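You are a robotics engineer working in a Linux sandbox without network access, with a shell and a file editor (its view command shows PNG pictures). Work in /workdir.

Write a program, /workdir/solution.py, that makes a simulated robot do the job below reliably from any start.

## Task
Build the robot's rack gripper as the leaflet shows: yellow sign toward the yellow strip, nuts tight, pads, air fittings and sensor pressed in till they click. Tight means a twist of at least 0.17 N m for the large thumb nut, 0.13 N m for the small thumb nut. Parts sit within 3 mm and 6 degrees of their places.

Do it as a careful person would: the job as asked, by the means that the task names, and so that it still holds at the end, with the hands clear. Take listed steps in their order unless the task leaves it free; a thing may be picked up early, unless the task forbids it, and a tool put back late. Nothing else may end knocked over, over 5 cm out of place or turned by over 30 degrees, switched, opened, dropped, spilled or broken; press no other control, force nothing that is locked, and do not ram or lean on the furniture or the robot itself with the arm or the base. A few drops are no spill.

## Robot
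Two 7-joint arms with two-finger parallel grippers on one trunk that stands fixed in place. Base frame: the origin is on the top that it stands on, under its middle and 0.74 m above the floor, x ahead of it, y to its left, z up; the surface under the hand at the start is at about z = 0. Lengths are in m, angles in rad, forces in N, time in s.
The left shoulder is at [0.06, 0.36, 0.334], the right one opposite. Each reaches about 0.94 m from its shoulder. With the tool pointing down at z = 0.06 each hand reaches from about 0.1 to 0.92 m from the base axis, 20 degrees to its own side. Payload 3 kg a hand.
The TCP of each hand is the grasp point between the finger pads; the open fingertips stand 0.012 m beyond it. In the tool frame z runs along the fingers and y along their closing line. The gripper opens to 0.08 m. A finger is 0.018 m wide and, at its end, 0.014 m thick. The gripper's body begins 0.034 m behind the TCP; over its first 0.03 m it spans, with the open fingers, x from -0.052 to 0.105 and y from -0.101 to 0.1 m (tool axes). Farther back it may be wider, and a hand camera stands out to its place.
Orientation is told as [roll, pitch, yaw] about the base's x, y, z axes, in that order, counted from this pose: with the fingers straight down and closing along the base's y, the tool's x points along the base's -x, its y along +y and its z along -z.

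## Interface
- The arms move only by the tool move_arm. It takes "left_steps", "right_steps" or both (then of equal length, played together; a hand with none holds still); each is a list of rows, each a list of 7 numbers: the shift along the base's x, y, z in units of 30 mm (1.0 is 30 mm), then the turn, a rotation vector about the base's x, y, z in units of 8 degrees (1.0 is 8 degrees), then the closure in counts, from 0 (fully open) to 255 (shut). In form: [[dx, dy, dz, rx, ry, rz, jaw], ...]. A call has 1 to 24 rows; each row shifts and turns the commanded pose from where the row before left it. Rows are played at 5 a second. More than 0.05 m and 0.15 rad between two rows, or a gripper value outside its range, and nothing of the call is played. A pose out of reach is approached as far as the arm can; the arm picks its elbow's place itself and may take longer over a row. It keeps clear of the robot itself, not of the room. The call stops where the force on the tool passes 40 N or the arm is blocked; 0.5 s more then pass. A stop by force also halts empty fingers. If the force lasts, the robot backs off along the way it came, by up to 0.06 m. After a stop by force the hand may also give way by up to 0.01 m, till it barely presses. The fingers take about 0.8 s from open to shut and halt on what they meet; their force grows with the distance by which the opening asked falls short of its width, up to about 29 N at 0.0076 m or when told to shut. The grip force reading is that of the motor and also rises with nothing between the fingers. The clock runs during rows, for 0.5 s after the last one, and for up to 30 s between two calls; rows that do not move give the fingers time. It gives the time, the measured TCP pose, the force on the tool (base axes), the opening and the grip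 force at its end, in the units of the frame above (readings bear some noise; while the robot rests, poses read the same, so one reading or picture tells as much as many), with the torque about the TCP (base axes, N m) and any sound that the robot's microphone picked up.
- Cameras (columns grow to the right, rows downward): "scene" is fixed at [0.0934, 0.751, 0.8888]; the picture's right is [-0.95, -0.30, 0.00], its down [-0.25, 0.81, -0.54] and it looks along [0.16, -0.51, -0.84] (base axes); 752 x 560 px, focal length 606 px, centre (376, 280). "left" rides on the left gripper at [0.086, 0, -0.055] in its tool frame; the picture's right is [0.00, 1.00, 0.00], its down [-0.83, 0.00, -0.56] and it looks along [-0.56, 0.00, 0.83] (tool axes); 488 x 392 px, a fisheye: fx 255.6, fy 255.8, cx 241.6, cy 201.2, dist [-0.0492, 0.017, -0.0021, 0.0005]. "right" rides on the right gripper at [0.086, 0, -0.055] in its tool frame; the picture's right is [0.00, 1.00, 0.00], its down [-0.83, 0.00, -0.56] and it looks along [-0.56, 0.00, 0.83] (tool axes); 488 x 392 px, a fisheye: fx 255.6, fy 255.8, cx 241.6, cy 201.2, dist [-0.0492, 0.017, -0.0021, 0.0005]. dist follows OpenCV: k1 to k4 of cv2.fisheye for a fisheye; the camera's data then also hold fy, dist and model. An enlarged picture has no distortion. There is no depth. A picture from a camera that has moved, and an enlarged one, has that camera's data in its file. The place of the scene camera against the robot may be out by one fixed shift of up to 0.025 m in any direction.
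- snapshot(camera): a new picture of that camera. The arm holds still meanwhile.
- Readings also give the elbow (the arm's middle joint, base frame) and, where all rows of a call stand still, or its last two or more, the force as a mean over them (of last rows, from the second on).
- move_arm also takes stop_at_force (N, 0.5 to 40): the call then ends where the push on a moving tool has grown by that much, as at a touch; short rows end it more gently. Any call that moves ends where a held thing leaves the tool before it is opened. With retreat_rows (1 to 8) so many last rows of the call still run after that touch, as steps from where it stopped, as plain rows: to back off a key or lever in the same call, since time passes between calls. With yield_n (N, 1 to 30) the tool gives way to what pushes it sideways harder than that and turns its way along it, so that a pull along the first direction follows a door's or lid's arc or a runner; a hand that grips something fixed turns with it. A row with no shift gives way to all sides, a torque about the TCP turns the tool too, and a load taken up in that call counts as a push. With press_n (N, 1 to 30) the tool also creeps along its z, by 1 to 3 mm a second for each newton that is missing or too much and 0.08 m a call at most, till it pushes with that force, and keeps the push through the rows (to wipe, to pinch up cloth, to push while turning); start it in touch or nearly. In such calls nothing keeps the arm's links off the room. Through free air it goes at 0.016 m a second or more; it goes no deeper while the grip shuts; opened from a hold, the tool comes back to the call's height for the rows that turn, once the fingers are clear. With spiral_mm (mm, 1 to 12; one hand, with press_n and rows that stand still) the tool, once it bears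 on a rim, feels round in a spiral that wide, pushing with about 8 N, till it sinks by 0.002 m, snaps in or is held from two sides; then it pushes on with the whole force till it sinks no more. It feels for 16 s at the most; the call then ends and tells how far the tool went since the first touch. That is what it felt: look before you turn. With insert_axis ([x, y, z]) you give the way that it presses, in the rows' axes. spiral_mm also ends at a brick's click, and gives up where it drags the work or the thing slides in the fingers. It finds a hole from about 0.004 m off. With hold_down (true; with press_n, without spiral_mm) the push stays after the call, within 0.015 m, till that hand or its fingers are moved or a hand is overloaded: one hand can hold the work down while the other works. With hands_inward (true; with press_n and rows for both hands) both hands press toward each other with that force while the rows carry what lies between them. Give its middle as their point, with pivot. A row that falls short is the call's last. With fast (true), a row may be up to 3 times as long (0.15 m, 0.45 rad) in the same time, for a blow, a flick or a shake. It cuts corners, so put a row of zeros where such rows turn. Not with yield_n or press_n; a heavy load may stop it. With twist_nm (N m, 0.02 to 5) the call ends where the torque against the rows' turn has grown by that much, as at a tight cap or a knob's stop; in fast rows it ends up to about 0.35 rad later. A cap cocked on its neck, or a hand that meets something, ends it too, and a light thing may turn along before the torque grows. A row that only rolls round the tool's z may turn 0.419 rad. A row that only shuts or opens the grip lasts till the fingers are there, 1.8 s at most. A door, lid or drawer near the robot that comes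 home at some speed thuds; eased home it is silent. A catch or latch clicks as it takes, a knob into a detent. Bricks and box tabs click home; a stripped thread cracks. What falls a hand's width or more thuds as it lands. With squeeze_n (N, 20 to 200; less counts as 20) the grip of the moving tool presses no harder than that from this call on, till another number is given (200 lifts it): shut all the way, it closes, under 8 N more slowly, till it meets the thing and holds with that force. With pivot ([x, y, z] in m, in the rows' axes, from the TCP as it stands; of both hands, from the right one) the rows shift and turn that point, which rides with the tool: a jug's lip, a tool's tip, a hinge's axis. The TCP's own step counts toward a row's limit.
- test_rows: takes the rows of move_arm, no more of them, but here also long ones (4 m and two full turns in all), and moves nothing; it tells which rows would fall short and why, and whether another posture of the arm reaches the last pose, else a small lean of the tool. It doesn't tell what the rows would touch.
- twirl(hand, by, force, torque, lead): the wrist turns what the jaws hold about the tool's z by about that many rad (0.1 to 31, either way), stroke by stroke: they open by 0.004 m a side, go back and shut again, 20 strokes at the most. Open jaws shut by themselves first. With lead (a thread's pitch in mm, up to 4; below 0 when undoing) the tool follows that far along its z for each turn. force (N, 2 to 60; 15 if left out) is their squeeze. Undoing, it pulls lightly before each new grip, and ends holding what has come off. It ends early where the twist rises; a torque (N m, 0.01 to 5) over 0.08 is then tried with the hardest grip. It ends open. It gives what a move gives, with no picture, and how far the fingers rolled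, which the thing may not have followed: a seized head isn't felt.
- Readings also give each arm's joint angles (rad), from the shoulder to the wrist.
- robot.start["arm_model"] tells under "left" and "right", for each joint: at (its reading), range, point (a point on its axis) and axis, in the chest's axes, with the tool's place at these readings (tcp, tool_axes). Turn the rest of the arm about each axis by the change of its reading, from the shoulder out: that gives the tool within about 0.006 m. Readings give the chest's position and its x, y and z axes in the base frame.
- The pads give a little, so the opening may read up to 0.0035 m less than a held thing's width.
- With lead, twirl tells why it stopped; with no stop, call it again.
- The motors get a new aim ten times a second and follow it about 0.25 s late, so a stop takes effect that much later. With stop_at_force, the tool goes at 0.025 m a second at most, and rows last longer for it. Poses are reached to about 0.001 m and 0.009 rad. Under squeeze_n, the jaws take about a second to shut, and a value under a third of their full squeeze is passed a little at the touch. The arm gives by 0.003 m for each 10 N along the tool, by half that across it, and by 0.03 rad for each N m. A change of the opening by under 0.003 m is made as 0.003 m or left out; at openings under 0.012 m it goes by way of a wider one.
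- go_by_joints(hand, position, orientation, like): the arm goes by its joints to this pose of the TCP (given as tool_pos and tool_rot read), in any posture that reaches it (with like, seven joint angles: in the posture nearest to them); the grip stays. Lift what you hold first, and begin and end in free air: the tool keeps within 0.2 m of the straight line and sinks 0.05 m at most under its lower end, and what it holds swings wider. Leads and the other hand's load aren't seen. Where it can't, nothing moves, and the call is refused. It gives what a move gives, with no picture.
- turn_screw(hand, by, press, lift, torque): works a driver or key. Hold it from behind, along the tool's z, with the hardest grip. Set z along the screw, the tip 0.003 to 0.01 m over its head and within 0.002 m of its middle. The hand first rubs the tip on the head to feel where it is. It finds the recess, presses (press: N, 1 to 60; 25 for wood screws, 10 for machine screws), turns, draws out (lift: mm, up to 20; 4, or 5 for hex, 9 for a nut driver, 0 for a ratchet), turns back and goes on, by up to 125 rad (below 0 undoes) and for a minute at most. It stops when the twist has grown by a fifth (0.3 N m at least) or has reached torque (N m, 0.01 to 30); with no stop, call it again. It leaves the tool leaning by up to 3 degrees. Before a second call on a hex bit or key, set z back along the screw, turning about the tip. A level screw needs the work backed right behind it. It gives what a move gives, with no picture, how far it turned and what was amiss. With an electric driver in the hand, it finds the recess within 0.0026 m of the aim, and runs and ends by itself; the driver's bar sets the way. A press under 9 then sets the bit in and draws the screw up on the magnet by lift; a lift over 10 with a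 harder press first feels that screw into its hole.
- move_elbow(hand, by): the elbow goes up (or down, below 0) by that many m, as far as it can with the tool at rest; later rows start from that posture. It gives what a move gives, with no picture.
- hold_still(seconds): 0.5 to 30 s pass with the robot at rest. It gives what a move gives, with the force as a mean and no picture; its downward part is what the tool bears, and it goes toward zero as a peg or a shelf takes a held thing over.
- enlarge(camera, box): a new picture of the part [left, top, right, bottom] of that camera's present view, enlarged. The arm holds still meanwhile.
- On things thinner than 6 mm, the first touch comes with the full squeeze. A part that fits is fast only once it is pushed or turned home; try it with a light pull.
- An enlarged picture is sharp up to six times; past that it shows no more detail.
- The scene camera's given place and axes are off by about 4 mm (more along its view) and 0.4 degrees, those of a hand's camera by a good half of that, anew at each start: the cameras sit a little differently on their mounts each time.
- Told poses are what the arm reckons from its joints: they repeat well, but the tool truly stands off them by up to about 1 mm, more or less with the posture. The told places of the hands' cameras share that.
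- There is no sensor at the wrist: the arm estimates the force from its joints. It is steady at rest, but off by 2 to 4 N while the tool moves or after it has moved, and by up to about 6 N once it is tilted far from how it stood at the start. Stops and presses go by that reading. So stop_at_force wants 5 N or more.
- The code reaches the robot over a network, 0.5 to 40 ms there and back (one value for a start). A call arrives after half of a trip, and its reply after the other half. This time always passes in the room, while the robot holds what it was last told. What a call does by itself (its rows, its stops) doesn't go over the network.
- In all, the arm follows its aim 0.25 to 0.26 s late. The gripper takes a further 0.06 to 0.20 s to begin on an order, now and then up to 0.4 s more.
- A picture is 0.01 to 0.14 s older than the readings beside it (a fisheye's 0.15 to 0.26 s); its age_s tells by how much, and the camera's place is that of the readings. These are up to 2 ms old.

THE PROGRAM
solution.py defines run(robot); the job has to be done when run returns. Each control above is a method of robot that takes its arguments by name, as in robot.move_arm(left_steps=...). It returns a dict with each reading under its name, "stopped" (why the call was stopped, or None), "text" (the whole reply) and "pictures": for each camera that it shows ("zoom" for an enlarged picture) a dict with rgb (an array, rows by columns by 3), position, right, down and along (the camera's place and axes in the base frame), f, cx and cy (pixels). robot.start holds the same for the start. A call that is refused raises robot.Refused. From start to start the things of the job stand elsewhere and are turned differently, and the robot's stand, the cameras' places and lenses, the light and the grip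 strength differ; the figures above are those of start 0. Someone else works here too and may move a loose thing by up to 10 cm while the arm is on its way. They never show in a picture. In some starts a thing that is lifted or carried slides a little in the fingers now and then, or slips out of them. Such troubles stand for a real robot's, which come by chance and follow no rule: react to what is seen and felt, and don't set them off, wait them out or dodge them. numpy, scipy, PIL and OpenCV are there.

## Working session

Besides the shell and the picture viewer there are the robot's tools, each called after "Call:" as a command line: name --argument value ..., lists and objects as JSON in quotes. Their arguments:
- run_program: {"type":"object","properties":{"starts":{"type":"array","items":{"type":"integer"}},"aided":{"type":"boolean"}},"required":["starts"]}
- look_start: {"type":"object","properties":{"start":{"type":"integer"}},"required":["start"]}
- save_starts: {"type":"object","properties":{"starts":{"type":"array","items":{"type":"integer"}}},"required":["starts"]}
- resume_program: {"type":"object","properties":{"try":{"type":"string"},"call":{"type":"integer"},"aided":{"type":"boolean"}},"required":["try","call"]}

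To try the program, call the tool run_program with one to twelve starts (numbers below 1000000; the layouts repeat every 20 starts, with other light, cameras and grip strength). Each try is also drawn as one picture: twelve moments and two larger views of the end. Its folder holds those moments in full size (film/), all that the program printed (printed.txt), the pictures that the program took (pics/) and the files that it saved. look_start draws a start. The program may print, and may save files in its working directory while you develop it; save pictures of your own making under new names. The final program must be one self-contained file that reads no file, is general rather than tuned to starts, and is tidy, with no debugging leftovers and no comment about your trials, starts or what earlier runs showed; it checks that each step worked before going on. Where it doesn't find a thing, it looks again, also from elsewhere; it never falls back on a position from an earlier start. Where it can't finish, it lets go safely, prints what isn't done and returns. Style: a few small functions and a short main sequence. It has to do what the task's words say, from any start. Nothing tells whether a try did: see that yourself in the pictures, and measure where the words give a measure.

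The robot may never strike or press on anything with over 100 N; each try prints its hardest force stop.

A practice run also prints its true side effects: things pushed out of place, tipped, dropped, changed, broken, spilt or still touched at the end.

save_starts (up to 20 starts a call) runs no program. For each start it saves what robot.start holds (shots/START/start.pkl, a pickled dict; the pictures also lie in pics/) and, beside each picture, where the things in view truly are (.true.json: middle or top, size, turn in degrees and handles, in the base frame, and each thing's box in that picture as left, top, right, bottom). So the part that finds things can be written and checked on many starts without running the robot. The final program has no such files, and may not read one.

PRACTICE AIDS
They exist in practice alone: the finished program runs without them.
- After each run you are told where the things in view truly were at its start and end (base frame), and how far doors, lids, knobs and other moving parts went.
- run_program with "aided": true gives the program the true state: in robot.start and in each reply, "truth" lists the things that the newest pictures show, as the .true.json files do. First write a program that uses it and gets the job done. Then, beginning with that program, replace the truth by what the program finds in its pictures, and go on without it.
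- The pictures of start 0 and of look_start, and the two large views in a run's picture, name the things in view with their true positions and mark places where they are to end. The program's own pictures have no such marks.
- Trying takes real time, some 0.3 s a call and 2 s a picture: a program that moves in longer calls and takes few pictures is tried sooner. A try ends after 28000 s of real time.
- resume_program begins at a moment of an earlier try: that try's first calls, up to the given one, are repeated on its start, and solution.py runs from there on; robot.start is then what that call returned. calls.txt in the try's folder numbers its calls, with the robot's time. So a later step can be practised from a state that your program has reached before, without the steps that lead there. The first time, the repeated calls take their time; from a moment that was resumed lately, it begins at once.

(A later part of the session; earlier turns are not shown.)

```bash
cd /workdir && cat src/a_base.py src/b_shape.py src/c_parts.py
```

```text
"""Builds the rack gripper: finds each part with the hand cameras, turns it over if need be, and fits it."""
from collections import namedtuple
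from contextlib import suppress
from copy import copy
from functools import cached_property, lru_cache
from itertools import product, repeat
from operator import attrgetter

import cv2
import numpy as np
from scipy.spatial import ConvexHull
from scipy.spatial.transform import Rotation

MM = 1e-3
DEG = np.pi / 180
X, Y, Z = np.eye(3)
HANDS = ("left", "right")


class Trouble(Exception):
    """A step did not go as planned; it may be tried again."""


class Blocked(Trouble):
    """The arm met something that it didn't know of."""


class Missing(Trouble):
    def __init__(self, thing, what="isn't where it should be"):
        super().__init__(f"the {thing.kind.name} {what}")
        self.thing = thing


# ---------------------------------------------------------------- poses

def turn(vector):
    return Rotation.from_rotvec(vector).as_matrix()


def pose(position=(0, 0, 0), rotation=np.eye(3)):
    position, rotation = np.asarray(position, float), np.asarray(rotation, float)
    out = np.zeros(np.broadcast_shapes(position.shape[:-1], rotation.shape[:-2]) + (4, 4))
    out[..., :3, :3], out[..., :3, 3], out[..., 3, 3] = rotation, position, 1
    return out


def flat(x, y, z=0.0, yaw=0.0):
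    return pose((x, y, z), turn(Z * yaw))


def inverse(at):
    back = np.swapaxes(at[..., :3, :3], -1, -2)
    return pose(-(back @ at[..., :3, 3:])[..., 0], back)


def carry(at, points):
    return np.asarray(points) @ np.swapaxes(at[..., :3, :3], -1, -2) + (
        at[..., None, :3, 3] if at.ndim > 2 else at[:3, 3])


def shifted(at, shift):
    return pose(at[..., :3, 3] + shift, at[..., :3, :3])


def norm(vectors):
    return np.linalg.norm(vectors, axis=-1)


def unit(vectors):
    return vectors / np.maximum(norm(vectors), 1e-12)[..., None]


def dot(a, b):
    return (a * b).sum(-1)


def turn_between(start, end):
    return Rotation.from_matrix(end[..., :3, :3] @ np.swapaxes(start[..., :3, :3], -1, -2)).as_rotvec()


def aligning(start, end):
    """The smallest rotation that takes one unit vector to another."""
    axis = np.cross(start, end)
    if norm(axis) < 1e-9:
        axis = np.cross(start, X if abs(start[0]) < 0.9 else Y)
    return turn(unit(axis) * np.arccos(np.clip(start @ end, -1, 1)))


def heading(vector):
    return np.arctan2(vector[..., 1], vector[..., 0])


def levelled(at, z):
    """The upright pose at this height that has the same place and heading."""
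    return flat(at[0, 3], at[1, 3], z, heading(at[:, 0]))


def wrap(angle):
    return (angle + np.pi) % (2 * np.pi) - np.pi


def grid(*axes):
    return np.stack(np.meshgrid(*axes, indexing="ij"), -1).reshape(-1, len(axes))


# ---------------------------------------------------------------- shapes (drawn in mm, kept in m)

HUES = {"red": (6, 10), "orange": (23, 9), "brass": (43, 13), "yellow": (48, 13), "green": (122, 28),
        "teal": (168, 20), "blue": (225, 25)}
TINTS = [*HUES, "black"]
SKETCH = 56
SMALL = 40 * MM


def block(xs, ys, zs, bevel=0.0):
    """The corners of a box whose edges are rounded off by the bevel."""
    inner = grid(*[(low + bevel, high - bevel) for low, high in (xs, ys, zs)])
    if not bevel:
        return inner
    steps = np.array([step for step in grid(*[(0, 0.5, 1)] * 3) if step.max() == 1])
    outward = np.sign(inner - inner.mean(0))
    return (inner[:, None] + bevel * outward[:, None] * unit(steps)).reshape(-1, 3)


def circle(radius, z, at=(0, 0), sides=32):
    angles = np.arange(sides) * 2 * np.pi / sides
    return np.stack([at[0] + radius * np.cos(angles), at[1] + radius * np.sin(angles), np.full(sides, z)], 1)


def lathe(profile, at=(0, 0), sides=32):
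    return np.concatenate([circle(radius, z, at, sides) for radius, z in profile])


def oblong(xs, ys, z):
    return grid(xs, ys, [z])[[0, 2, 3, 1]]


def along_lines(starts, ends, spacing):
    """Evenly spread points on some line pieces: the points, their piece and the length that each stands for."""
    lengths = norm(ends - starts)
    counts = np.maximum(1, np.round(lengths / spacing)).astype(int)
    piece = np.repeat(np.arange(len(counts)), counts)
    share = (np.arange(len(piece)) - np.repeat(np.cumsum(counts) - counts, counts) + 0.5) / counts[piece]
    return starts[piece] + share[:, None] * (ends - starts)[piece], piece, (lengths / counts)[piece]


class Shape:
    """Convex solids of some colour, and outlines drawn on their top (+1) or bottom (-1) faces.
    Edges lower than shade are lost in the thing's own shadow."""

    def __init__(self, solids, outlines=(), spacing=1.0, shade=-np.inf):
        self.solids, self.recipe = [corners * MM for _, corners in solids], (solids, outlines)
        self.planes, lines, skins, tints = [], [], [], []
        for colour, corners in solids:
            hull = ConvexHull(corners * MM)
            self.planes.append(np.unique(hull.equations.round(6), axis=0))
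            lines.append(self.hull_lines(hull))
            skins.append(self.hull_skin(hull, 2 * spacing * MM))
            tints += [TINTS.index(colour) if colour in TINTS else -1] * len(skins[-1])
        for side, corners in outlines:
            normals = np.tile(side * Z, (len(corners), 1))
            lines.append(np.stack([corners * MM, np.roll(corners, 1, 0) * MM, normals, normals], 1))
        self.cover = [corners * MM for _, corners in outlines] + [
            solid for solid in self.solids if np.ptp(solid[:, 2]) > 0.03 or np.ptp(solid, axis=0).max() < 0.15]
        lines, skin = np.concatenate(lines), np.concatenate(skins)
        points, piece, lengths = along_lines(lines[:, 0], lines[:, 1], spacing * MM)
        bare = (self.distance(points) > -0.05 * MM) & (points[:, 2] > shade * MM)
        self.edge, self.length, lines = points[bare], lengths[bare], lines[piece[bare]]
        self.tangent, self.faces = unit(lines[:, 1] - lines[:, 0]), lines[:, 2:]
        cosine = dot(lines[:, 2], lines[:, 3])
        self.drawn = cosine > 1 - 1e-9
        self.sharp = self.drawn | (cosine < np.cos(50 * DEG))
        bare = self.distance(skin[:, :3] + 0.2 * MM * skin[:, 3:]) > 0
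        self.skin, self.normal, self.tint = skin[bare, :3], skin[bare, 3:], np.array(tints)[bare]
        self.patch = spacing ** 2 * MM
        corners = np.concatenate(self.solids)
        self.corners = corners[ConvexHull(corners).vertices]
        self.middle = (corners.min(0) + corners.max(0)) / 2
        self.radius = norm(corners - self.middle).max()
        points = np.concatenate([self.edge[self.sharp], self.skin])
        self.cloud = points[np.unique(np.round(points / (2 * spacing * MM)), axis=0, return_index=True)[1]]

    @staticmethod
    def hull_lines(hull):
        face, corner = np.nonzero(hull.neighbors > np.arange(len(hull.neighbors))[:, None])
        ends = [hull.points[hull.simplices[face, (corner + step) % 3]] for step in (1, 2)]
        lines = np.stack([*ends, hull.equations[face, :3], hull.equations[hull.neighbors[face, corner], :3]], 1)
        return lines[dot(lines[:, 2], lines[:, 3]) < np.cos(DEG)]

    @staticmethod
    def hull_skin(hull, spacing):
        triangles = hull.points[hull.simplices]
        areas = np.cumsum(norm(np.cross(triangles[:, 1] - triangles[:, 0], triangles[:, 2] - triangles[:, 0])))
        count = int(areas[-1] / 2 / spacing ** 2) + 1
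        face = np.searchsorted(areas, (np.arange(count) + 0.5) / count * areas[-1])
        weights = np.random.default_rng(0).dirichlet((1, 1, 1), count)
        return np.hstack([(weights[:, :, None] * triangles[face]).sum(1), hull.equations[face, :3]])

    def distance(self, points):
        """About how far the points lie outside the shape (below 0: inside)."""
        return np.min([(points @ planes[:, :3].T + planes[:, 3]).max(-1) for planes in self.planes], axis=0)

    def hides(self, points, eye, margin=-0.1 * MM):
        hidden = np.zeros(len(points), bool)
        for planes in self.planes:
            near = points @ planes[:, :3].T + planes[:, 3] - margin
            slope = planes[:, :3] @ eye + planes[:, 3] - margin - near
            crossing = -near / np.where(abs(slope) < 1e-12, 1e-12, slope)
            enter = np.where(slope < 0, crossing, 0).max(1, initial=0)
            hidden |= enter < np.where(slope >= 0, crossing, 1).min(1, initial=1)
        return hidden

    def edges_from(self, eye):
        """The numbers of the edge points that an eye at this place of the shape's frame sees; no outline seen edge on."""
        facing = dot(self.faces, unit(eye - self.edge)[:, None]) > 0.3 * self.drawn[:, None]
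        shown = np.nonzero(np.where(self.sharp, facing.any(1), facing[:, 0] != facing[:, 1]))[0]
        return shown[~self.hides(self.edge[shown], eye)]

    def tinted_from(self, eye):
        """The numbers of the coloured points that the eye sees."""
        shown = np.nonzero((self.tint >= 0) & (dot(self.normal, unit(eye - self.skin)) > 0.25))[0]
        return shown[~self.hides(self.skin[shown], eye)]

    @lru_cache(maxsize=None)
    def sketch(self, direction):
        """A fair sample of what is seen from a direction: points, tangents, tints (-1 on edges) and their weight."""
        toward = unit(np.array(direction, float) + 1e-3)
        edges, skin = self.edges_from(self.middle + 0.3 * toward), self.tinted_from(self.middle + 0.3 * toward)
        weights = np.cumsum(np.concatenate([self.length[edges] * norm(np.cross(self.tangent[edges], toward)),
                                            self.patch * self.normal[skin] @ toward]))
        chosen = np.searchsorted(weights, (np.arange(SKETCH) + 0.5) / SKETCH * weights[-1])
        table = np.vstack([np.column_stack([self.edge[edges], self.tangent[edges], np.full(len(edges), -1)]),
                           np.column_stack([self.skin[skin], self.normal[skin], self.tint[skin]])])[chosen]
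        return np.column_stack([table, np.full(SKETCH, weights[-1] / SKETCH)])



# ---------------------------------------------------------------- the things of the job

SOCKETS = {"green": (-46, 47), "red": (46, 47), "orange": (46, -47)}
SIDES = (-1, 1)


def stud(radius, low, high, at):
    return "metal", lathe([(radius, low), (radius, high - 0.9), (radius - 0.9, high)], at, 16)


def nut_shape(colour, boss, head, height, bore):
    crown = lathe([(head - 1, 5), (head, 6), (head, height - 1), (head - 1, height)])
    return Shape([(colour, lathe([(boss, 0), (boss, 5)])), (colour, crown)],
                 [(1, circle(bore, height)), (1, circle(head - 1, height)), (-1, circle(bore, 0))])


def fitting_shape(colour):
    return Shape([("brass", lathe([(2.2, 0), (3, 1.5), (3, 9)], sides=24)), ("metal", lathe([(6.5, 9), (6.5, 17)])),
                  (colour, lathe([(6.2, 17), (6.2, 29)])), (colour, lathe([(6.9, 29), (6.9, 35)]))],
                 [(1, circle(2.2, 35))])


PLATE = Shape(
    [("grey", block((-88, 88), (-94, 88), (0, 8.1), 1.5)), ("metal", lathe([(80, 8.1), (80, 23.3), (79, 24.3)], sides=64))]
    + [(colour, lathe([(8.5, 24.3), (8.5, 34.3)], at)) for colour, at in SOCKETS.items()]
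    + [stud(3, 24.3, 51, (58 * side, 0)) for side in SIDES] + [("yellow", block((-75.3, 75.3), (-92.3, -83.2), (7, 8.4)))],
    [(1, oblong((-24, 24), (-73, -59), 24.3))] + [(1, circle(3.3, 34.3, at)) for at in SOCKETS.values()], 2)
ADAPTER = Shape([("blue", block((-72.9, 72.9), (-24.9, 24.9), (0, 7.8)))],
                [(face, circle(3.7, 3.9 + 3.9 * face, (58 * side, 0))) for side in SIDES for face in SIDES], 1.5)
BODY = Shape(
    [("grey", block((-22, 22), (-50, 50), (0, 34), 2)), ("metal", block((-69.8, 69.8), (-19.7, 19.7), (0, 5.8)))]
    + [("metal", block((-10.7, 10.7), sorted((11.3 * side, 48.6 * side)), (34, 39.7))) for side in SIDES]
    + [stud(2.5, 39.7, 59, (0, 20 * side)) for side in SIDES] + [stud(2, 39.7, 46, (0, 35 * side)) for side in SIDES]
    + [("yellow", block((12.5, 19.5), (-43, -13), (33, 34.3)))],
    [(1, circle(3.8, 5.8, (58 * side, 0))) for side in SIDES], 1.5)
FINGER = Shape(
    [("metal", block((-10, 10), (-23, 17), (0, 8))),
     ("metal", np.vstack([block((-10, 10), (17, 23), (0, 43.5)), oblong((-9.7, 9.7), (18.1, 21.9), 47)]))],
    [(side, circle(radius, 4 + 4 * side, (0, y))) for radius, y in ((3.1, -15), (2.5, 0)) for side in SIDES])
LARGE_NUT = nut_shape("black", 7.2, 12.2, 18, 3.25)
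SMALL_NUT = nut_shape("brass", 6.5, 9.6, 16, 2.7)
PAD = Shape([("red", block((-13.3, 13.3), (-6.25, 6.25), (0, 19.9)))], [(-1, oblong((-10.4, 10.4), (-3.3, 3.3), 0))])
RED_FITTING, GREEN_FITTING = fitting_shape("red"), fitting_shape("green")
SENSOR = Shape([("metal", lathe([(2.2, 0), (3, 1.5), (3, 9)], sides=24)), ("metal", lathe([(6.05, 9), (6.05, 39)])),
                ("orange", lathe([(6.55, 39), (6.55, 53.5), (6.1, 54.55), (5, 55)]))])
PARTS_BOARD = Shape(
    [("grey", block((-109.6, 109.6), (-114.6, 114.6), (0, 11))), ("grey", block((-85, 85), (80, 104), (11, 24)))],
    [(1, oblong((-100, -20), (-112, -102.6), 11))] + [(1, circle(3.2, 24, (x, 92))) for x in (-60, 0)], 3, 10)
JAW = Shape([("black", block((-9.5, 9.5), (-0.5, 15), (-6, 12.5))), ("white", block((-11, 11), (6, 22), (-15, -4))),
             ("white", block((-11, 11), (10, 28), (-36, -14)))], spacing=2)
PALM = Shape([("white", block((-21, 21), (-104, 104), (-75, -34)))], spacing=10)
LEAFLET = Shape([("white", np.vstack([oblong((-210, 210), (-94.5, 96), 0), oblong((-210, 210), (-96.5, 96), 4),
                                      oblong((-210, 210), (55, 59), 265)]))], spacing=5)
BODY_BOARD = Shape([("grey", block((-99.6, 99.6), (-114.6, 114.6), (0, 11)))]
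                   + [("grey", block((40 * side - 5, 40 * side + 5), (41, 99), (11, 18))) for side in SIDES],
                   [(1, oblong((-90, -9.5), (-112, -102.6), 11))], 3, 10)


def round_clamps(width, low, high):
    return [(turn(Z * angle) @ X, width, (0, 0, low), (0, 0, high)) for angle in np.arange(12) * 15 * DEG]


def upside_down(height):
    return pose(Z * height * MM, turn(X * np.pi))


def grips_of(axis, width, low, high, drawback=0):
    """Tool poses that close along an axis on a patch of the part; each with the width and how poor its hold is."""
    patch = grid(*[np.linspace(a, b, min(9, int(b - a) + 1)) for a, b in zip(low, high)]) * MM
    middle, first = patch.mean(0), np.cross(axis, Z) if abs(axis[2]) < 0.5 else X
    frame = np.array([first, axis, np.cross(first, axis)]).T
    offsets = np.stack(np.meshgrid([-8, -4, 0, 4, 8], 0, [1, 3.5, 5.5, 7, 8.5, 10, 12, 14, 16, 18]), -1).reshape(-1, 3) * MM
    grips = pose(middle, turn(np.arange(72)[:, None] * 5 * DEG * axis) @ frame)[:, None] @ pose(-offsets)
    grips = grips.reshape(-1, 4, 4)
    local = carry(inverse(grips), patch)
    depth = np.minimum(9 * MM - abs(local[..., 0]), 8.5 * MM - abs(local[..., 2] - 3.5 * MM))
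    share = np.clip(depth / (3 * MM) + 0.3, 0, 1).mean(1)
    share, off_middle = share / share.max(), np.tile(norm(offsets - 3.5 * MM * Z), 72)
    grips, flaw = grips[share > 0.25], (drawback + 3 * (1 - share) ** 2 + off_middle / (30 * MM))[share > 0.25]
    return np.concatenate([grips, grips @ flat(0, 0, 0, np.pi)]), np.full(2 * len(grips), width * MM), np.tile(flaw, 2)


class Kind:
    """A sort of thing. twins: how many turns about its z leave it the same; rests: its axes that may point up;
    double: a change of pose after which it looks nearly the same."""

    def __init__(self, name, shape, count=1, twins=1, clamps=(), rests=(), double=None):
        self.name, self.shape, self.count, self.clamps, self.rests = name, shape, count, clamps, rests
        self.doubles = [np.eye(4)] + ([] if double is None else [double])
        self.small, self.step = shape.radius < SMALL, np.clip(shape.radius / 12.5, 2 * MM, 11 * MM)
        self.floor = not clamps
        self.leans = [side * 20 * DEG * axis for axis in (X, Y)[:len(rests) // 2] for side in SIDES]
        self.plug = 9 * MM if shape in (SENSOR, RED_FITTING, GREEN_FITTING) else 0
        self.bulk = shape.cloud[shape.cloud[:, 2] > self.plug - 0.1 * MM]
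        self.twins = pose(rotation=turn(np.arange(twins)[:, None] * 2 * np.pi / twins * Z))

    def resting(self, up, spin=0 * X):
        """The pose with this axis upward and then turned, the middle over the origin and the lowest corner level with it."""
        at = pose(rotation=turn(spin) @ aligning(up, Z))
        return shifted(at, -np.append(carry(at, self.shape.middle)[:2], carry(at, self.bulk)[:, 2].min()))

    @lru_cache(maxsize=None)
    def stances(self, steepest):
        """The ways in which it may lie, turned from upright by up to so many degrees."""
        ups = [turn(Z * about) @ turn(X * -slope) @ Z for slope in np.arange(0, steepest + 1, 15) * DEG
               for about in np.arange(0, 360 / len(self.twins), 90 / max(round(6 * np.sin(slope)), 0.25)) * DEG]
        yaws = pose(rotation=turn(np.arange(0, 360, 12 if self.small else 5)[:, None] * DEG * Z))
        return np.concatenate([yaws @ self.resting(up) for up in ups])

    @cached_property
    def grips(self):
        """Tool poses in the thing's frame, their widths and flaws; one flaw is that the camera sees it end on."""
        grips, widths, flaws = (np.concatenate(column) for column in zip(*[grips_of(*clamp) for clamp in self.clamps]))
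        return grips, widths, flaws + (2.5 if self.plug else 0.8) * (grips[:, 2, 0] > 0.55)


ROUND = 24
FITTING_CLAMPS = round_clamps(12.6, 17, 29) + [(Z, 35, (-2, -2, 17.5), (2, 2, 17.5))]
BODY_CLAMPS = ([(X, 44, (0, y - 9, 16), (0, y + 9, 32), abs(y) / 40) for y in (-36, -18, 0, 18, 36)]
               + [(Y, 37.3, (-9, y, 34.5), (9, y, 39.5), 1) for y in (-30, 30)])
KINDS = {kind.name: kind for kind in (
    Kind("tool plate", PLATE),
    Kind("gripper leaflet", LEAFLET),
    Kind("finger parts board", PARTS_BOARD),
    Kind("gripper body board", BODY_BOARD),
    Kind("adapter plate", ADAPTER, 1, 2, [(Y, 49.8, (x - 9, 0, 0), (x + 9, 0, 7.8), abs(x) / 12) for x in range(-40, 41, 20)], [Z]),
    Kind("gripper body", BODY, 1, 1, BODY_CLAMPS, [Z], flat(0, 0, 0, np.pi)),
    Kind("red air fitting", RED_FITTING, 1, ROUND, FITTING_CLAMPS, [Y]),
    Kind("green air fitting", GREEN_FITTING, 1, ROUND, FITTING_CLAMPS, [Y]),
    Kind("rack sensor", SENSOR, 1, ROUND, round_clamps(13, 39, 53) + round_clamps(12, 20, 36), [Y]),
    Kind("large thumb nut", LARGE_NUT, 2, ROUND, round_clamps(24.4, 7, 17) + [(Z, 18, (-5, -5, 9), (5, 5, 9))], [Z, Y],
         upside_down(23)),
    Kind("small thumb nut", SMALL_NUT, 2, ROUND, round_clamps(19.2, 7, 15) + [(Z, 16, (-5, -5, 8), (5, 5, 8))], [Z, Y],
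         upside_down(21)),
    Kind("gripper finger", FINGER, 2, 1, [(Y, 6, (-9, 20, 24), (9, 20, 42)), (X, 20, (0, 17, 22), (0, 23, 42)),
                                          (X, 20, (0, -4, 0), (0, 20, 8)), (Z, 8, (-9, -20, 4), (9, -4, 4))], [Z, X, -X, -Y],
         pose((0, 23 * MM, 23 * MM), turn(unit(Z - Y) * np.pi))),
    Kind("finger pad", PAD, 2, 2, [(X, 26.6, (0, -5, 3), (0, 5, 19)), (Y, 12.5, (-9, 0, 3), (9, 0, 19)),
                                   (Z, 19.9, (-9, -5, 10), (9, 5, 10))], [Z, Y], upside_down(19.9)))}

NUTS, PUSH_FITS = (LARGE_NUT, SMALL_NUT), (RED_FITTING, GREEN_FITTING, SENSOR, PAD)
TIGHT = {LARGE_NUT: 0.17, SMALL_NUT: 0.13}
# How far over its place a part first meets its seat, and how far over it it stops till it is pressed or turned.
WAYS = {shape: (rise * MM, proud * MM) for shape, rise, proud in (
    (RED_FITTING, 10, 2), (GREEN_FITTING, 10, 2), (SENSOR, 10, 2), (ADAPTER, 28, 0), (BODY, 20, 0), (FINGER, 20, 0),
    (LARGE_NUT, 14, 6.5), (SMALL_NUT, 12, 5.5), (PAD, 18, 4))}


class Thing:
    def __init__(self, kind, at):
        self.kind, self.shape, self.at, self.fitted = kind, kind.shape, at, False

    @property
    def middle(self):
        return carry(self.at, self.shape.middle)

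    @property
    def top(self):
        return carry(self.at, self.shape.corners)[:, 2].max()
```

```bash
cd /workdir && cat src/d_kin.py src/e_vision.py
```

```text
# ---------------------------------------------------------------- arm kinematics

DOWN = np.diag([-1.0, 1.0, -1.0])


def angle_about(axis, start, end):
    return np.arctan2(dot(np.cross(start, end), axis), dot(start, end) - dot(start, axis) * dot(end, axis))


def two_angles(first, second, start, end, branch):
    """Angles about two crossing axes, the second applied first, that take one vector to another (nan if none do)."""
    cosine, across = first @ second, np.cross(first, second)
    a = (cosine * dot(start, second) - dot(end, first)) / (cosine ** 2 - 1)
    b = (cosine * dot(end, first) - dot(start, second)) / (cosine ** 2 - 1)
    rest = (dot(start, start) - a * a - b * b - 2 * a * b * cosine) / (across @ across)
    c = branch * np.sqrt(np.where(rest > 0, rest, np.nan))
    middle = a[..., None] * first + b[..., None] * second + c[..., None] * across
    return angle_about(first, middle, end), angle_about(second, start, middle)


class Kinematics:
    """All the postures in which one arm reaches a pose, and how comfortable they are."""

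    def __init__(self, model, chest):
        self.rest, self.range = np.array(model["at"]), np.array(model["range"])
        self.points, self.axes = np.array(model["point"]) + chest, unit(np.array(model["axis"]))
        self.tool = pose(np.array(model["tcp"]) + chest, np.array(model["tool_axes"]).T)
        self.shoulder = self.points[0]

    def joint(self, index, angle):
        skew, angle = np.cross(np.eye(3), self.axes[index]), np.asarray(angle)[..., None, None]
        rotation = np.eye(3) + np.sin(angle) * skew + (1 - np.cos(angle)) * (skew @ skew)
        return pose(self.points[index] - rotation @ self.points[index], rotation)

    def skeleton(self, joints):
        """Upper arm end, elbow, wrist and tool pose at these joint angles."""
        at, marks = np.eye(4), []
        for index in range(7):
            at = at @ self.joint(index, joints[..., index] - self.rest[index])
            if index in (2, 3, 4):
                marks.append(at[..., :3, :3] @ self.points[index] + at[..., :3, 3])
        return (*marks, at @ self.tool)

    def postures(self, goal):
        last = np.linspace(*self.range[6], 80) - self.rest[6]
        chain = goal @ inverse(self.tool) @ self.joint(6, -last)
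        wrist, axis = self.points[4], self.axes[3]
        seen = carry(inverse(chain), [self.shoulder])[:, 0] - wrist
        fore, upper = wrist - self.points[3], self.shoulder - self.points[3]
        cosine = (fore @ fore + upper @ upper - dot(seen, seen)) / (2 * norm(fore) * norm(upper))
        straight = angle_about(axis, fore, upper)
        bend = straight - np.sign(straight) * np.arccos(np.where(abs(cosine) < 1, cosine, np.nan))
        elbow = self.joint(3, bend)
        wanted = carry(inverse(elbow), [self.shoulder])[:, 0] - wrist
        found = []
        for flip in (1, -1):
            fifth, sixth = two_angles(self.axes[4], self.axes[5], seen, wanted, flip)
            rest = (chain @ inverse(elbow @ self.joint(4, fifth) @ self.joint(5, sixth)))[:, :3, :3]
            for over in (1, -1):
                first, second = two_angles(self.axes[0], self.axes[1], self.axes[2], rest @ self.axes[2], over)
                left = inverse(self.joint(0, first) @ self.joint(1, second))[:, :3, :3] @ rest
                third = angle_about(self.axes[2], self.axes[1], left @ self.axes[1])
                found.append(np.stack([first, second, third, bend, fifth, sixth, last], -1))
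        middle = self.range.mean(1)
        joints = wrap(np.concatenate(found) + self.rest - middle) + middle
        return joints[self.slack(joints) > 0]

    def slack(self, joints):
        return np.minimum(joints - self.range[:, 0], self.range[:, 1] - joints).min(-1)

    def strain(self, goal):
        """How near the easiest posture for a pose comes to the joints' ends, the table, and the robot's own parts."""
        joints = self.postures(goal)
        joints = joints[(self.slack(joints) > 0.06) & (abs(joints[:, 4]) < 2)]
        if not len(joints):
            return np.inf
        _, elbow, wrist, _ = self.skeleton(joints)
        hand = carry(goal, [(0, 0, -0.2), (0, 0.1, -0.1), (0, -0.1, -0.1), (0.1, 0, -0.07)])
        limb = np.concatenate([np.linspace(elbow, wrist, 6), np.tile(hand[0], (1, len(joints), 1))])[..., :2]
        lacks = (4 * (0.52 - elbow[:, 2]), 20 * (0.12 - wrist[:, 2]), 20 * (0.15 - norm(limb).min(0)),
                 30 * (0.26 - norm(limb - self.shoulder[:2] * (1, -1)).min(0)),
                 20 * (0.2 - norm((hand - self.shoulder)[:, :2]).min()), 2 * (abs(joints[:, 4]) - 1) * (joints[:, 3] > 2.6))
        bends = 12 * np.maximum(0.35 - self.slack(joints), 0) ** 2 + 0.1 * joints[:, 2] ** 2 + 0.12 * joints[:, 4] ** 2
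        return (bends + sum(np.maximum(lack, 0) for lack in lacks)).min()

# ---------------------------------------------------------------- pictures

BORDER = 110
CAMERA_SLANT = 34.2 * DEG
CAMERA = pose((0.0855, 0, -0.0545), turn(Y * -CAMERA_SLANT) @ turn(Z * 90 * DEG))


class View:
    """An enlarged picture, the poses of its camera and tool, and the things known to stand in the way."""

    def __init__(self, picture, mount, gap):
        self.image = cv2.GaussianBlur(picture["rgb"].astype(np.float32), (0, 0), 0.7)
        self.focal, self.centre = picture["f"], np.array([picture["cx"], picture["cy"]])
        self.size = np.array(self.image.shape[1::-1])
        axes = Rotation.from_matrix(np.array([picture[axis] for axis in ("right", "down", "along")]).T).as_matrix()
        self.tool = pose(picture["position"], axes) @ inverse(CAMERA)
        self.camera, self.clue_maps = self.tool @ mount, {}
        jaws = [self.tool @ flat(0, side * gap / 2, 0, (1 - side) * 90 * DEG) for side in SIDES]
        self.screens = [(PALM, self.tool, MM)] + [(JAW, at, 0.5 * MM) for at in jaws]

    @property
    def eye(self):
        return self.camera[:3, 3]

    def behind(self, things):
        """The same view, with these things known to stand in the way."""
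        view = copy(self)
        view.screens = self.screens + [(thing.shape, thing.at, 0.5 * MM) for thing in things]
        return view

    def project(self, points):
        local = (points - self.eye) @ self.camera[:3, :3]
        depth = np.maximum(local[..., 2:], 1e-3)
        return self.centre + self.focal * local[..., :2] / depth, depth

    def rays(self, pixels):
        plane = (pixels - self.centre) / self.focal
        return np.concatenate([plane, np.ones_like(plane[..., :1])], -1) @ self.camera[:3, :3].T

    def on_level(self, pixels, z):
        rays = self.rays(pixels)
        return self.eye + rays * (z - self.eye[2]) / np.minimum(rays[..., 2:], -1e-3)

    def pixel_size(self, point):
        return float(self.project(point)[1][0]) / self.focal

    def frames(self, points, border=3):
        pixels = self.project(points)[0]
        return ((pixels > border) & (pixels < self.size - 1 - border)).all(-1)

    def sees(self, points):
        clear = self.frames(points)
        for shape, at, margin in self.screens:
            back = inverse(at)
            middle, rays = carry(at, shape.middle) - self.eye, unit(points - self.eye)
            near = clear & (norm(np.cross(rays, middle)) < shape.radius + 2 * MM)
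            if near.any():
                clear[near] = ~shape.hides(carry(back, points[near]), carry(back, self.eye), margin)
        return clear

    def colours(self, pixels):
        pixels = pixels.astype(np.float32)
        return cv2.remap(self.image, pixels[..., 0], pixels[..., 1], cv2.INTER_LINEAR, borderMode=cv2.BORDER_REPLICATE)

    @cached_property
    def tints(self):
        """How much each pixel is of each tint, from 0 to 1."""
        hue, saturation, value = cv2.split(cv2.cvtColor(self.image, cv2.COLOR_RGB2HSV))
        vivid = np.clip((saturation - 0.28) / 0.12, 0, 1) * np.clip((value - 12) / 12, 0, 1)
        maps = [vivid * np.clip(2.5 - 2 * abs((hue - middle + 180) % 360 - 180) / width, 0, 1) for middle, width in HUES.values()]
        return np.array(maps + [(1 - vivid) * np.clip(4.5 - 7 * value / np.percentile(value, 75), 0, 1)])

    @cached_property
    def edges(self):
        """The strength of the edge at each pixel, from 0 to 1, and the heading of its normal."""
        slopes = sum(factor * cv2.Sobel(self.image, -1, *order) for factor, order in ((1, (1, 0)), (1j, (0, 1)))) / 4
        contrast = norm(slopes) / (self.image.mean(-1) + 40)
        return contrast ** 2 / (contrast ** 2 + 0.12 ** 2), np.angle((slopes ** 2).sum(-1)) / 2

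    def clues(self, slack):
        """Maps that speak for (up to 100) or against (-100) each tint and an edge of each heading, within slack pixels."""
        if slack not in self.clue_maps:
            strength, angle = self.edges
            disc = cv2.getStructuringElement(cv2.MORPH_ELLIPSE, (2 * slack + 1,) * 2)
            maps = [cv2.dilate(strength * (np.cos(2 * angle - way * np.pi / 4) > 0.75), disc) for way in range(8)]
            maps = np.array([cv2.GaussianBlur(layer, (0, 0), 0.6 * slack) for layer in (*self.tints, *maps)])
            self.clue_maps[slack] = np.pad((200 * maps - 100).astype(np.int8), ((0, 0), (BORDER,) * 2, (BORDER,) * 2))
        return self.clue_maps[slack]

    def find_edges(self, points, tangents, reach):
        """Looks across each projected edge point: pixel normals, offsets of the edges found, and their strength."""
        pixels = self.project(points)[0]
        along = self.project(points + 1e-4 * tangents)[0] - pixels
        along = unit(along)
        normals = along[:, ::-1] * (1, -1)
        steps = np.arange(-int(reach) - 3, int(reach) + 4)
        lines = pixels[:, None] + steps[:, None] * normals[:, None]
        profile = sum(self.colours(lines + shift * along[:, None]) for shift in (-2, 0, 2)) / 3
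        slope = norm(profile[:, 2:] - profile[:, :-2])
        contrast = slope[:, 1:-1] / (profile[:, 2:-2].mean(-1) + 40)
        peak = (slope[:, 1:-1] >= slope[:, 2:]) & (slope[:, 1:-1] >= slope[:, :-2])
        strength = peak * contrast ** 2 / (contrast ** 2 + 0.09 ** 2)
        best = (strength * np.exp(-0.7 * (steps[2:-2] / reach) ** 2)).argmax(1)
        rows = np.arange(len(best))
        before, top, after = (slope[rows, best + k] for k in range(3))
        offset = steps[best + 2] + np.clip((after - before) / np.maximum(2 * (2 * top - before - after), 1e-6), -1, 1)
        return normals, offset, strength[rows, best]


def visible_edges(shape, at, view):
    if not view.frames(carry(at, shape.edge[::5])).any():
        return np.zeros((0, 3)), np.zeros((0, 3)), np.zeros(0)
    drawn = shape.edges_from(carry(inverse(at), view.eye))
    drawn = drawn[view.sees(carry(at, shape.edge[drawn]))]
    points, tangents = carry(at, shape.edge[drawn]), shape.tangent[drawn] @ at[:3, :3].T
    return points, tangents, shape.length[drawn] * norm(np.cross(tangents, unit(points - view.eye)))


def edge_equations(shape, at, view, reach, pivot):
    """Weighted equations for the small shift and turn about the pivot that lay the shape's edges on the picture's."""
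    points, tangents, lengths = visible_edges(shape, at, view)
    if not len(points):
        return np.zeros((0, 6)), np.zeros(0)
    pixel = view.pixel_size(carry(at, shape.middle))
    reach = np.clip(reach / pixel, 1.5, 40)
    normals, offset, strength = view.find_edges(points, tangents, reach)
    pixels, depth = view.project(points)
    slant = -dot(normals, pixels - view.centre)[:, None] / view.focal
    pull = (np.hstack([normals, slant]) * view.focal / depth) @ view.camera[:3, :3].T
    weight = np.sqrt(strength * lengths / (8 * MM) / (1 + (2.5 * offset / reach) ** 2) ** 2)
    weight = weight / np.hypot(0.4, 0.1 * MM / pixel)
    table = np.column_stack([pull, np.cross(points - pivot, pull), offset]) * weight[:, None]
    if shape.radius < SMALL:  # its size in the picture tells little of its distance
        growth = 0.015 * table[:, :3] @ (pivot - view.eye)
        table -= (1 - 1 / np.hypot(1, norm(growth))) * np.outer(unit(growth), unit(growth) @ table)
    return table[:, :6], table[:, 6]


def nudged(at, step, pivot):
    rotation = turn(step[3:])
    return pose(pivot + step[:3] - rotation @ pivot, rotation) @ at


def fit(shape, at, views, reach=3 * MM, doubt=None, rounds=9, start=None):
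    """Refines a pose. doubt: how far it may be off, along and about the base's axes, or that as an information matrix."""
    doubt = np.array((0.02,) * 3 + (0.5,) * 3 if doubt is None else doubt)
    prior = np.diag(doubt ** -2.0) if doubt.ndim == 1 else doubt
    expected, at = at, at if start is None else start
    for reach in np.geomspace(reach, 0.35 * MM, rounds):
        pivot = carry(at, shape.middle)
        rows, values = map(np.concatenate, zip(*[edge_equations(shape, at, view, reach, pivot) for view in views]))
        back = np.concatenate([carry(expected, shape.middle) - pivot, turn_between(at, expected)])
        at = nudged(at, np.linalg.solve(rows.T @ rows + prior, rows.T @ values + prior @ back), pivot)
    return at


def evidence(shape, at, view):
    """How much of a shape's edges and colours is in sight, and how much of that the picture bears out."""
    points, tangents, lengths = visible_edges(shape, at, view)
    if not len(points):
        return np.zeros(2)
    reach = max(1.5, 0.6 * MM / view.pixel_size(carry(at, shape.middle)))
    _, offset, strength = view.find_edges(points, tangents, reach)
    eye = carry(inverse(at), view.eye)
    skin = shape.tinted_from(eye)
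    skin = skin[view.sees(carry(at, shape.skin[skin]))]
    columns, rows = np.round(view.project(carry(at, shape.skin[skin]))[0]).astype(int).T
    weights = np.concatenate([lengths, 0.4 * shape.patch * dot(shape.normal[skin], unit(eye - shape.skin[skin]))])
    found = np.concatenate([strength * np.exp(-0.7 * (offset / reach) ** 2), view.tints[shape.tint[skin], rows, columns]])
    return np.array([weights.sum(), weights @ found])


def share_borne_out(shape, at, view):
    seen, found = evidence(shape, at, view)
    return found / max(seen, 1e-6)


def rough_scores(kind, stances, places, view):
    """How well the picture agrees with a thing in each stance (rows) at each of some near places (columns)."""
    middle = places.mean(0)
    directions = np.round(7 * unit(view.eye - middle) @ stances[:, :3, :3]).astype(int)
    directions, which = np.unique(directions, axis=0, return_inverse=True)
    sketches = np.array([kind.shape.sketch(tuple(direction)) for direction in directions])[which.ravel()]
    points = carry(stances, sketches[..., :3]) + middle
    pixels = view.project(points)[0]
    along = view.project(points + 1e-4 * sketches[..., 3:6] @ np.swapaxes(stances[:, :3, :3], 1, 2))[0] - pixels
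    layer = np.where(sketches[..., 6] < 0, len(TINTS) + np.round(heading(along) * 8 / np.pi + 4) % 8, sketches[..., 6])
    clues = view.clues(int(max(1, round(0.6 * kind.step / view.pixel_size(middle)))))
    strides, lift = (1, clues.shape[2]), Z * kind.shape.middle[2] * 0.7
    firsts = (layer * clues[0].size + (np.round(pixels).clip(-BORDER, view.size + BORDER) + BORDER) @ strides).astype(np.int32)
    shifts = (np.round(view.project(places + lift)[0] - view.project(middle + lift)[0]) @ strides).astype(np.int32)
    total = np.zeros((len(stances), len(places)), np.int16)
    for first in firsts.T:
        total += clues.take(first[:, None] + shifts, mode="clip")
    return total * sketches[:, :1, 7] / 100


def best_of(values, count):
    return np.argsort(-values, kind="stable")[:count]


def apart(kind, one, other):
    """How far a thing's points lie between two poses, at most."""
    probes = kind.shape.middle + 0.6 * kind.shape.radius * np.array([X / 2, Y / 2, Z, -Z] if kind.small else [X, -X, Y])
    return norm(carry(one @ kind.twins, probes) - carry(other, probes)).max(-1).min()


def guesses(kind, stances, views, places, count):
    """The likeliest unlike poses of a thing in one of the stances whose foot is at one of the places."""
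    cells = np.floor(places / (14 * kind.step, 14 * kind.step, 25 * MM)) @ (1, 1e3, 1e6)
    found, chosen = [], []
    for cell in np.unique(cells):
        scores = rough_scores(kind, stances, places[cells == cell], views[0])
        likely, near = stances[best_of(scores.max(1), 400)], places[cells == cell][best_of(scores.max(0), 150)]
        scores = sum(rough_scores(kind, likely, near, view) for view in views)
        found += [(scores[row].max(), shifted(likely[row], near[scores[row].argmax()])) for row in best_of(scores.max(1), 60)]
    for _, at in sorted(found, key=lambda guess: -guess[0]):
        if len(chosen) < count and all(apart(kind, at, other) > 2.2 * kind.step for other in chosen):
            chosen.append(at)
    return chosen
```

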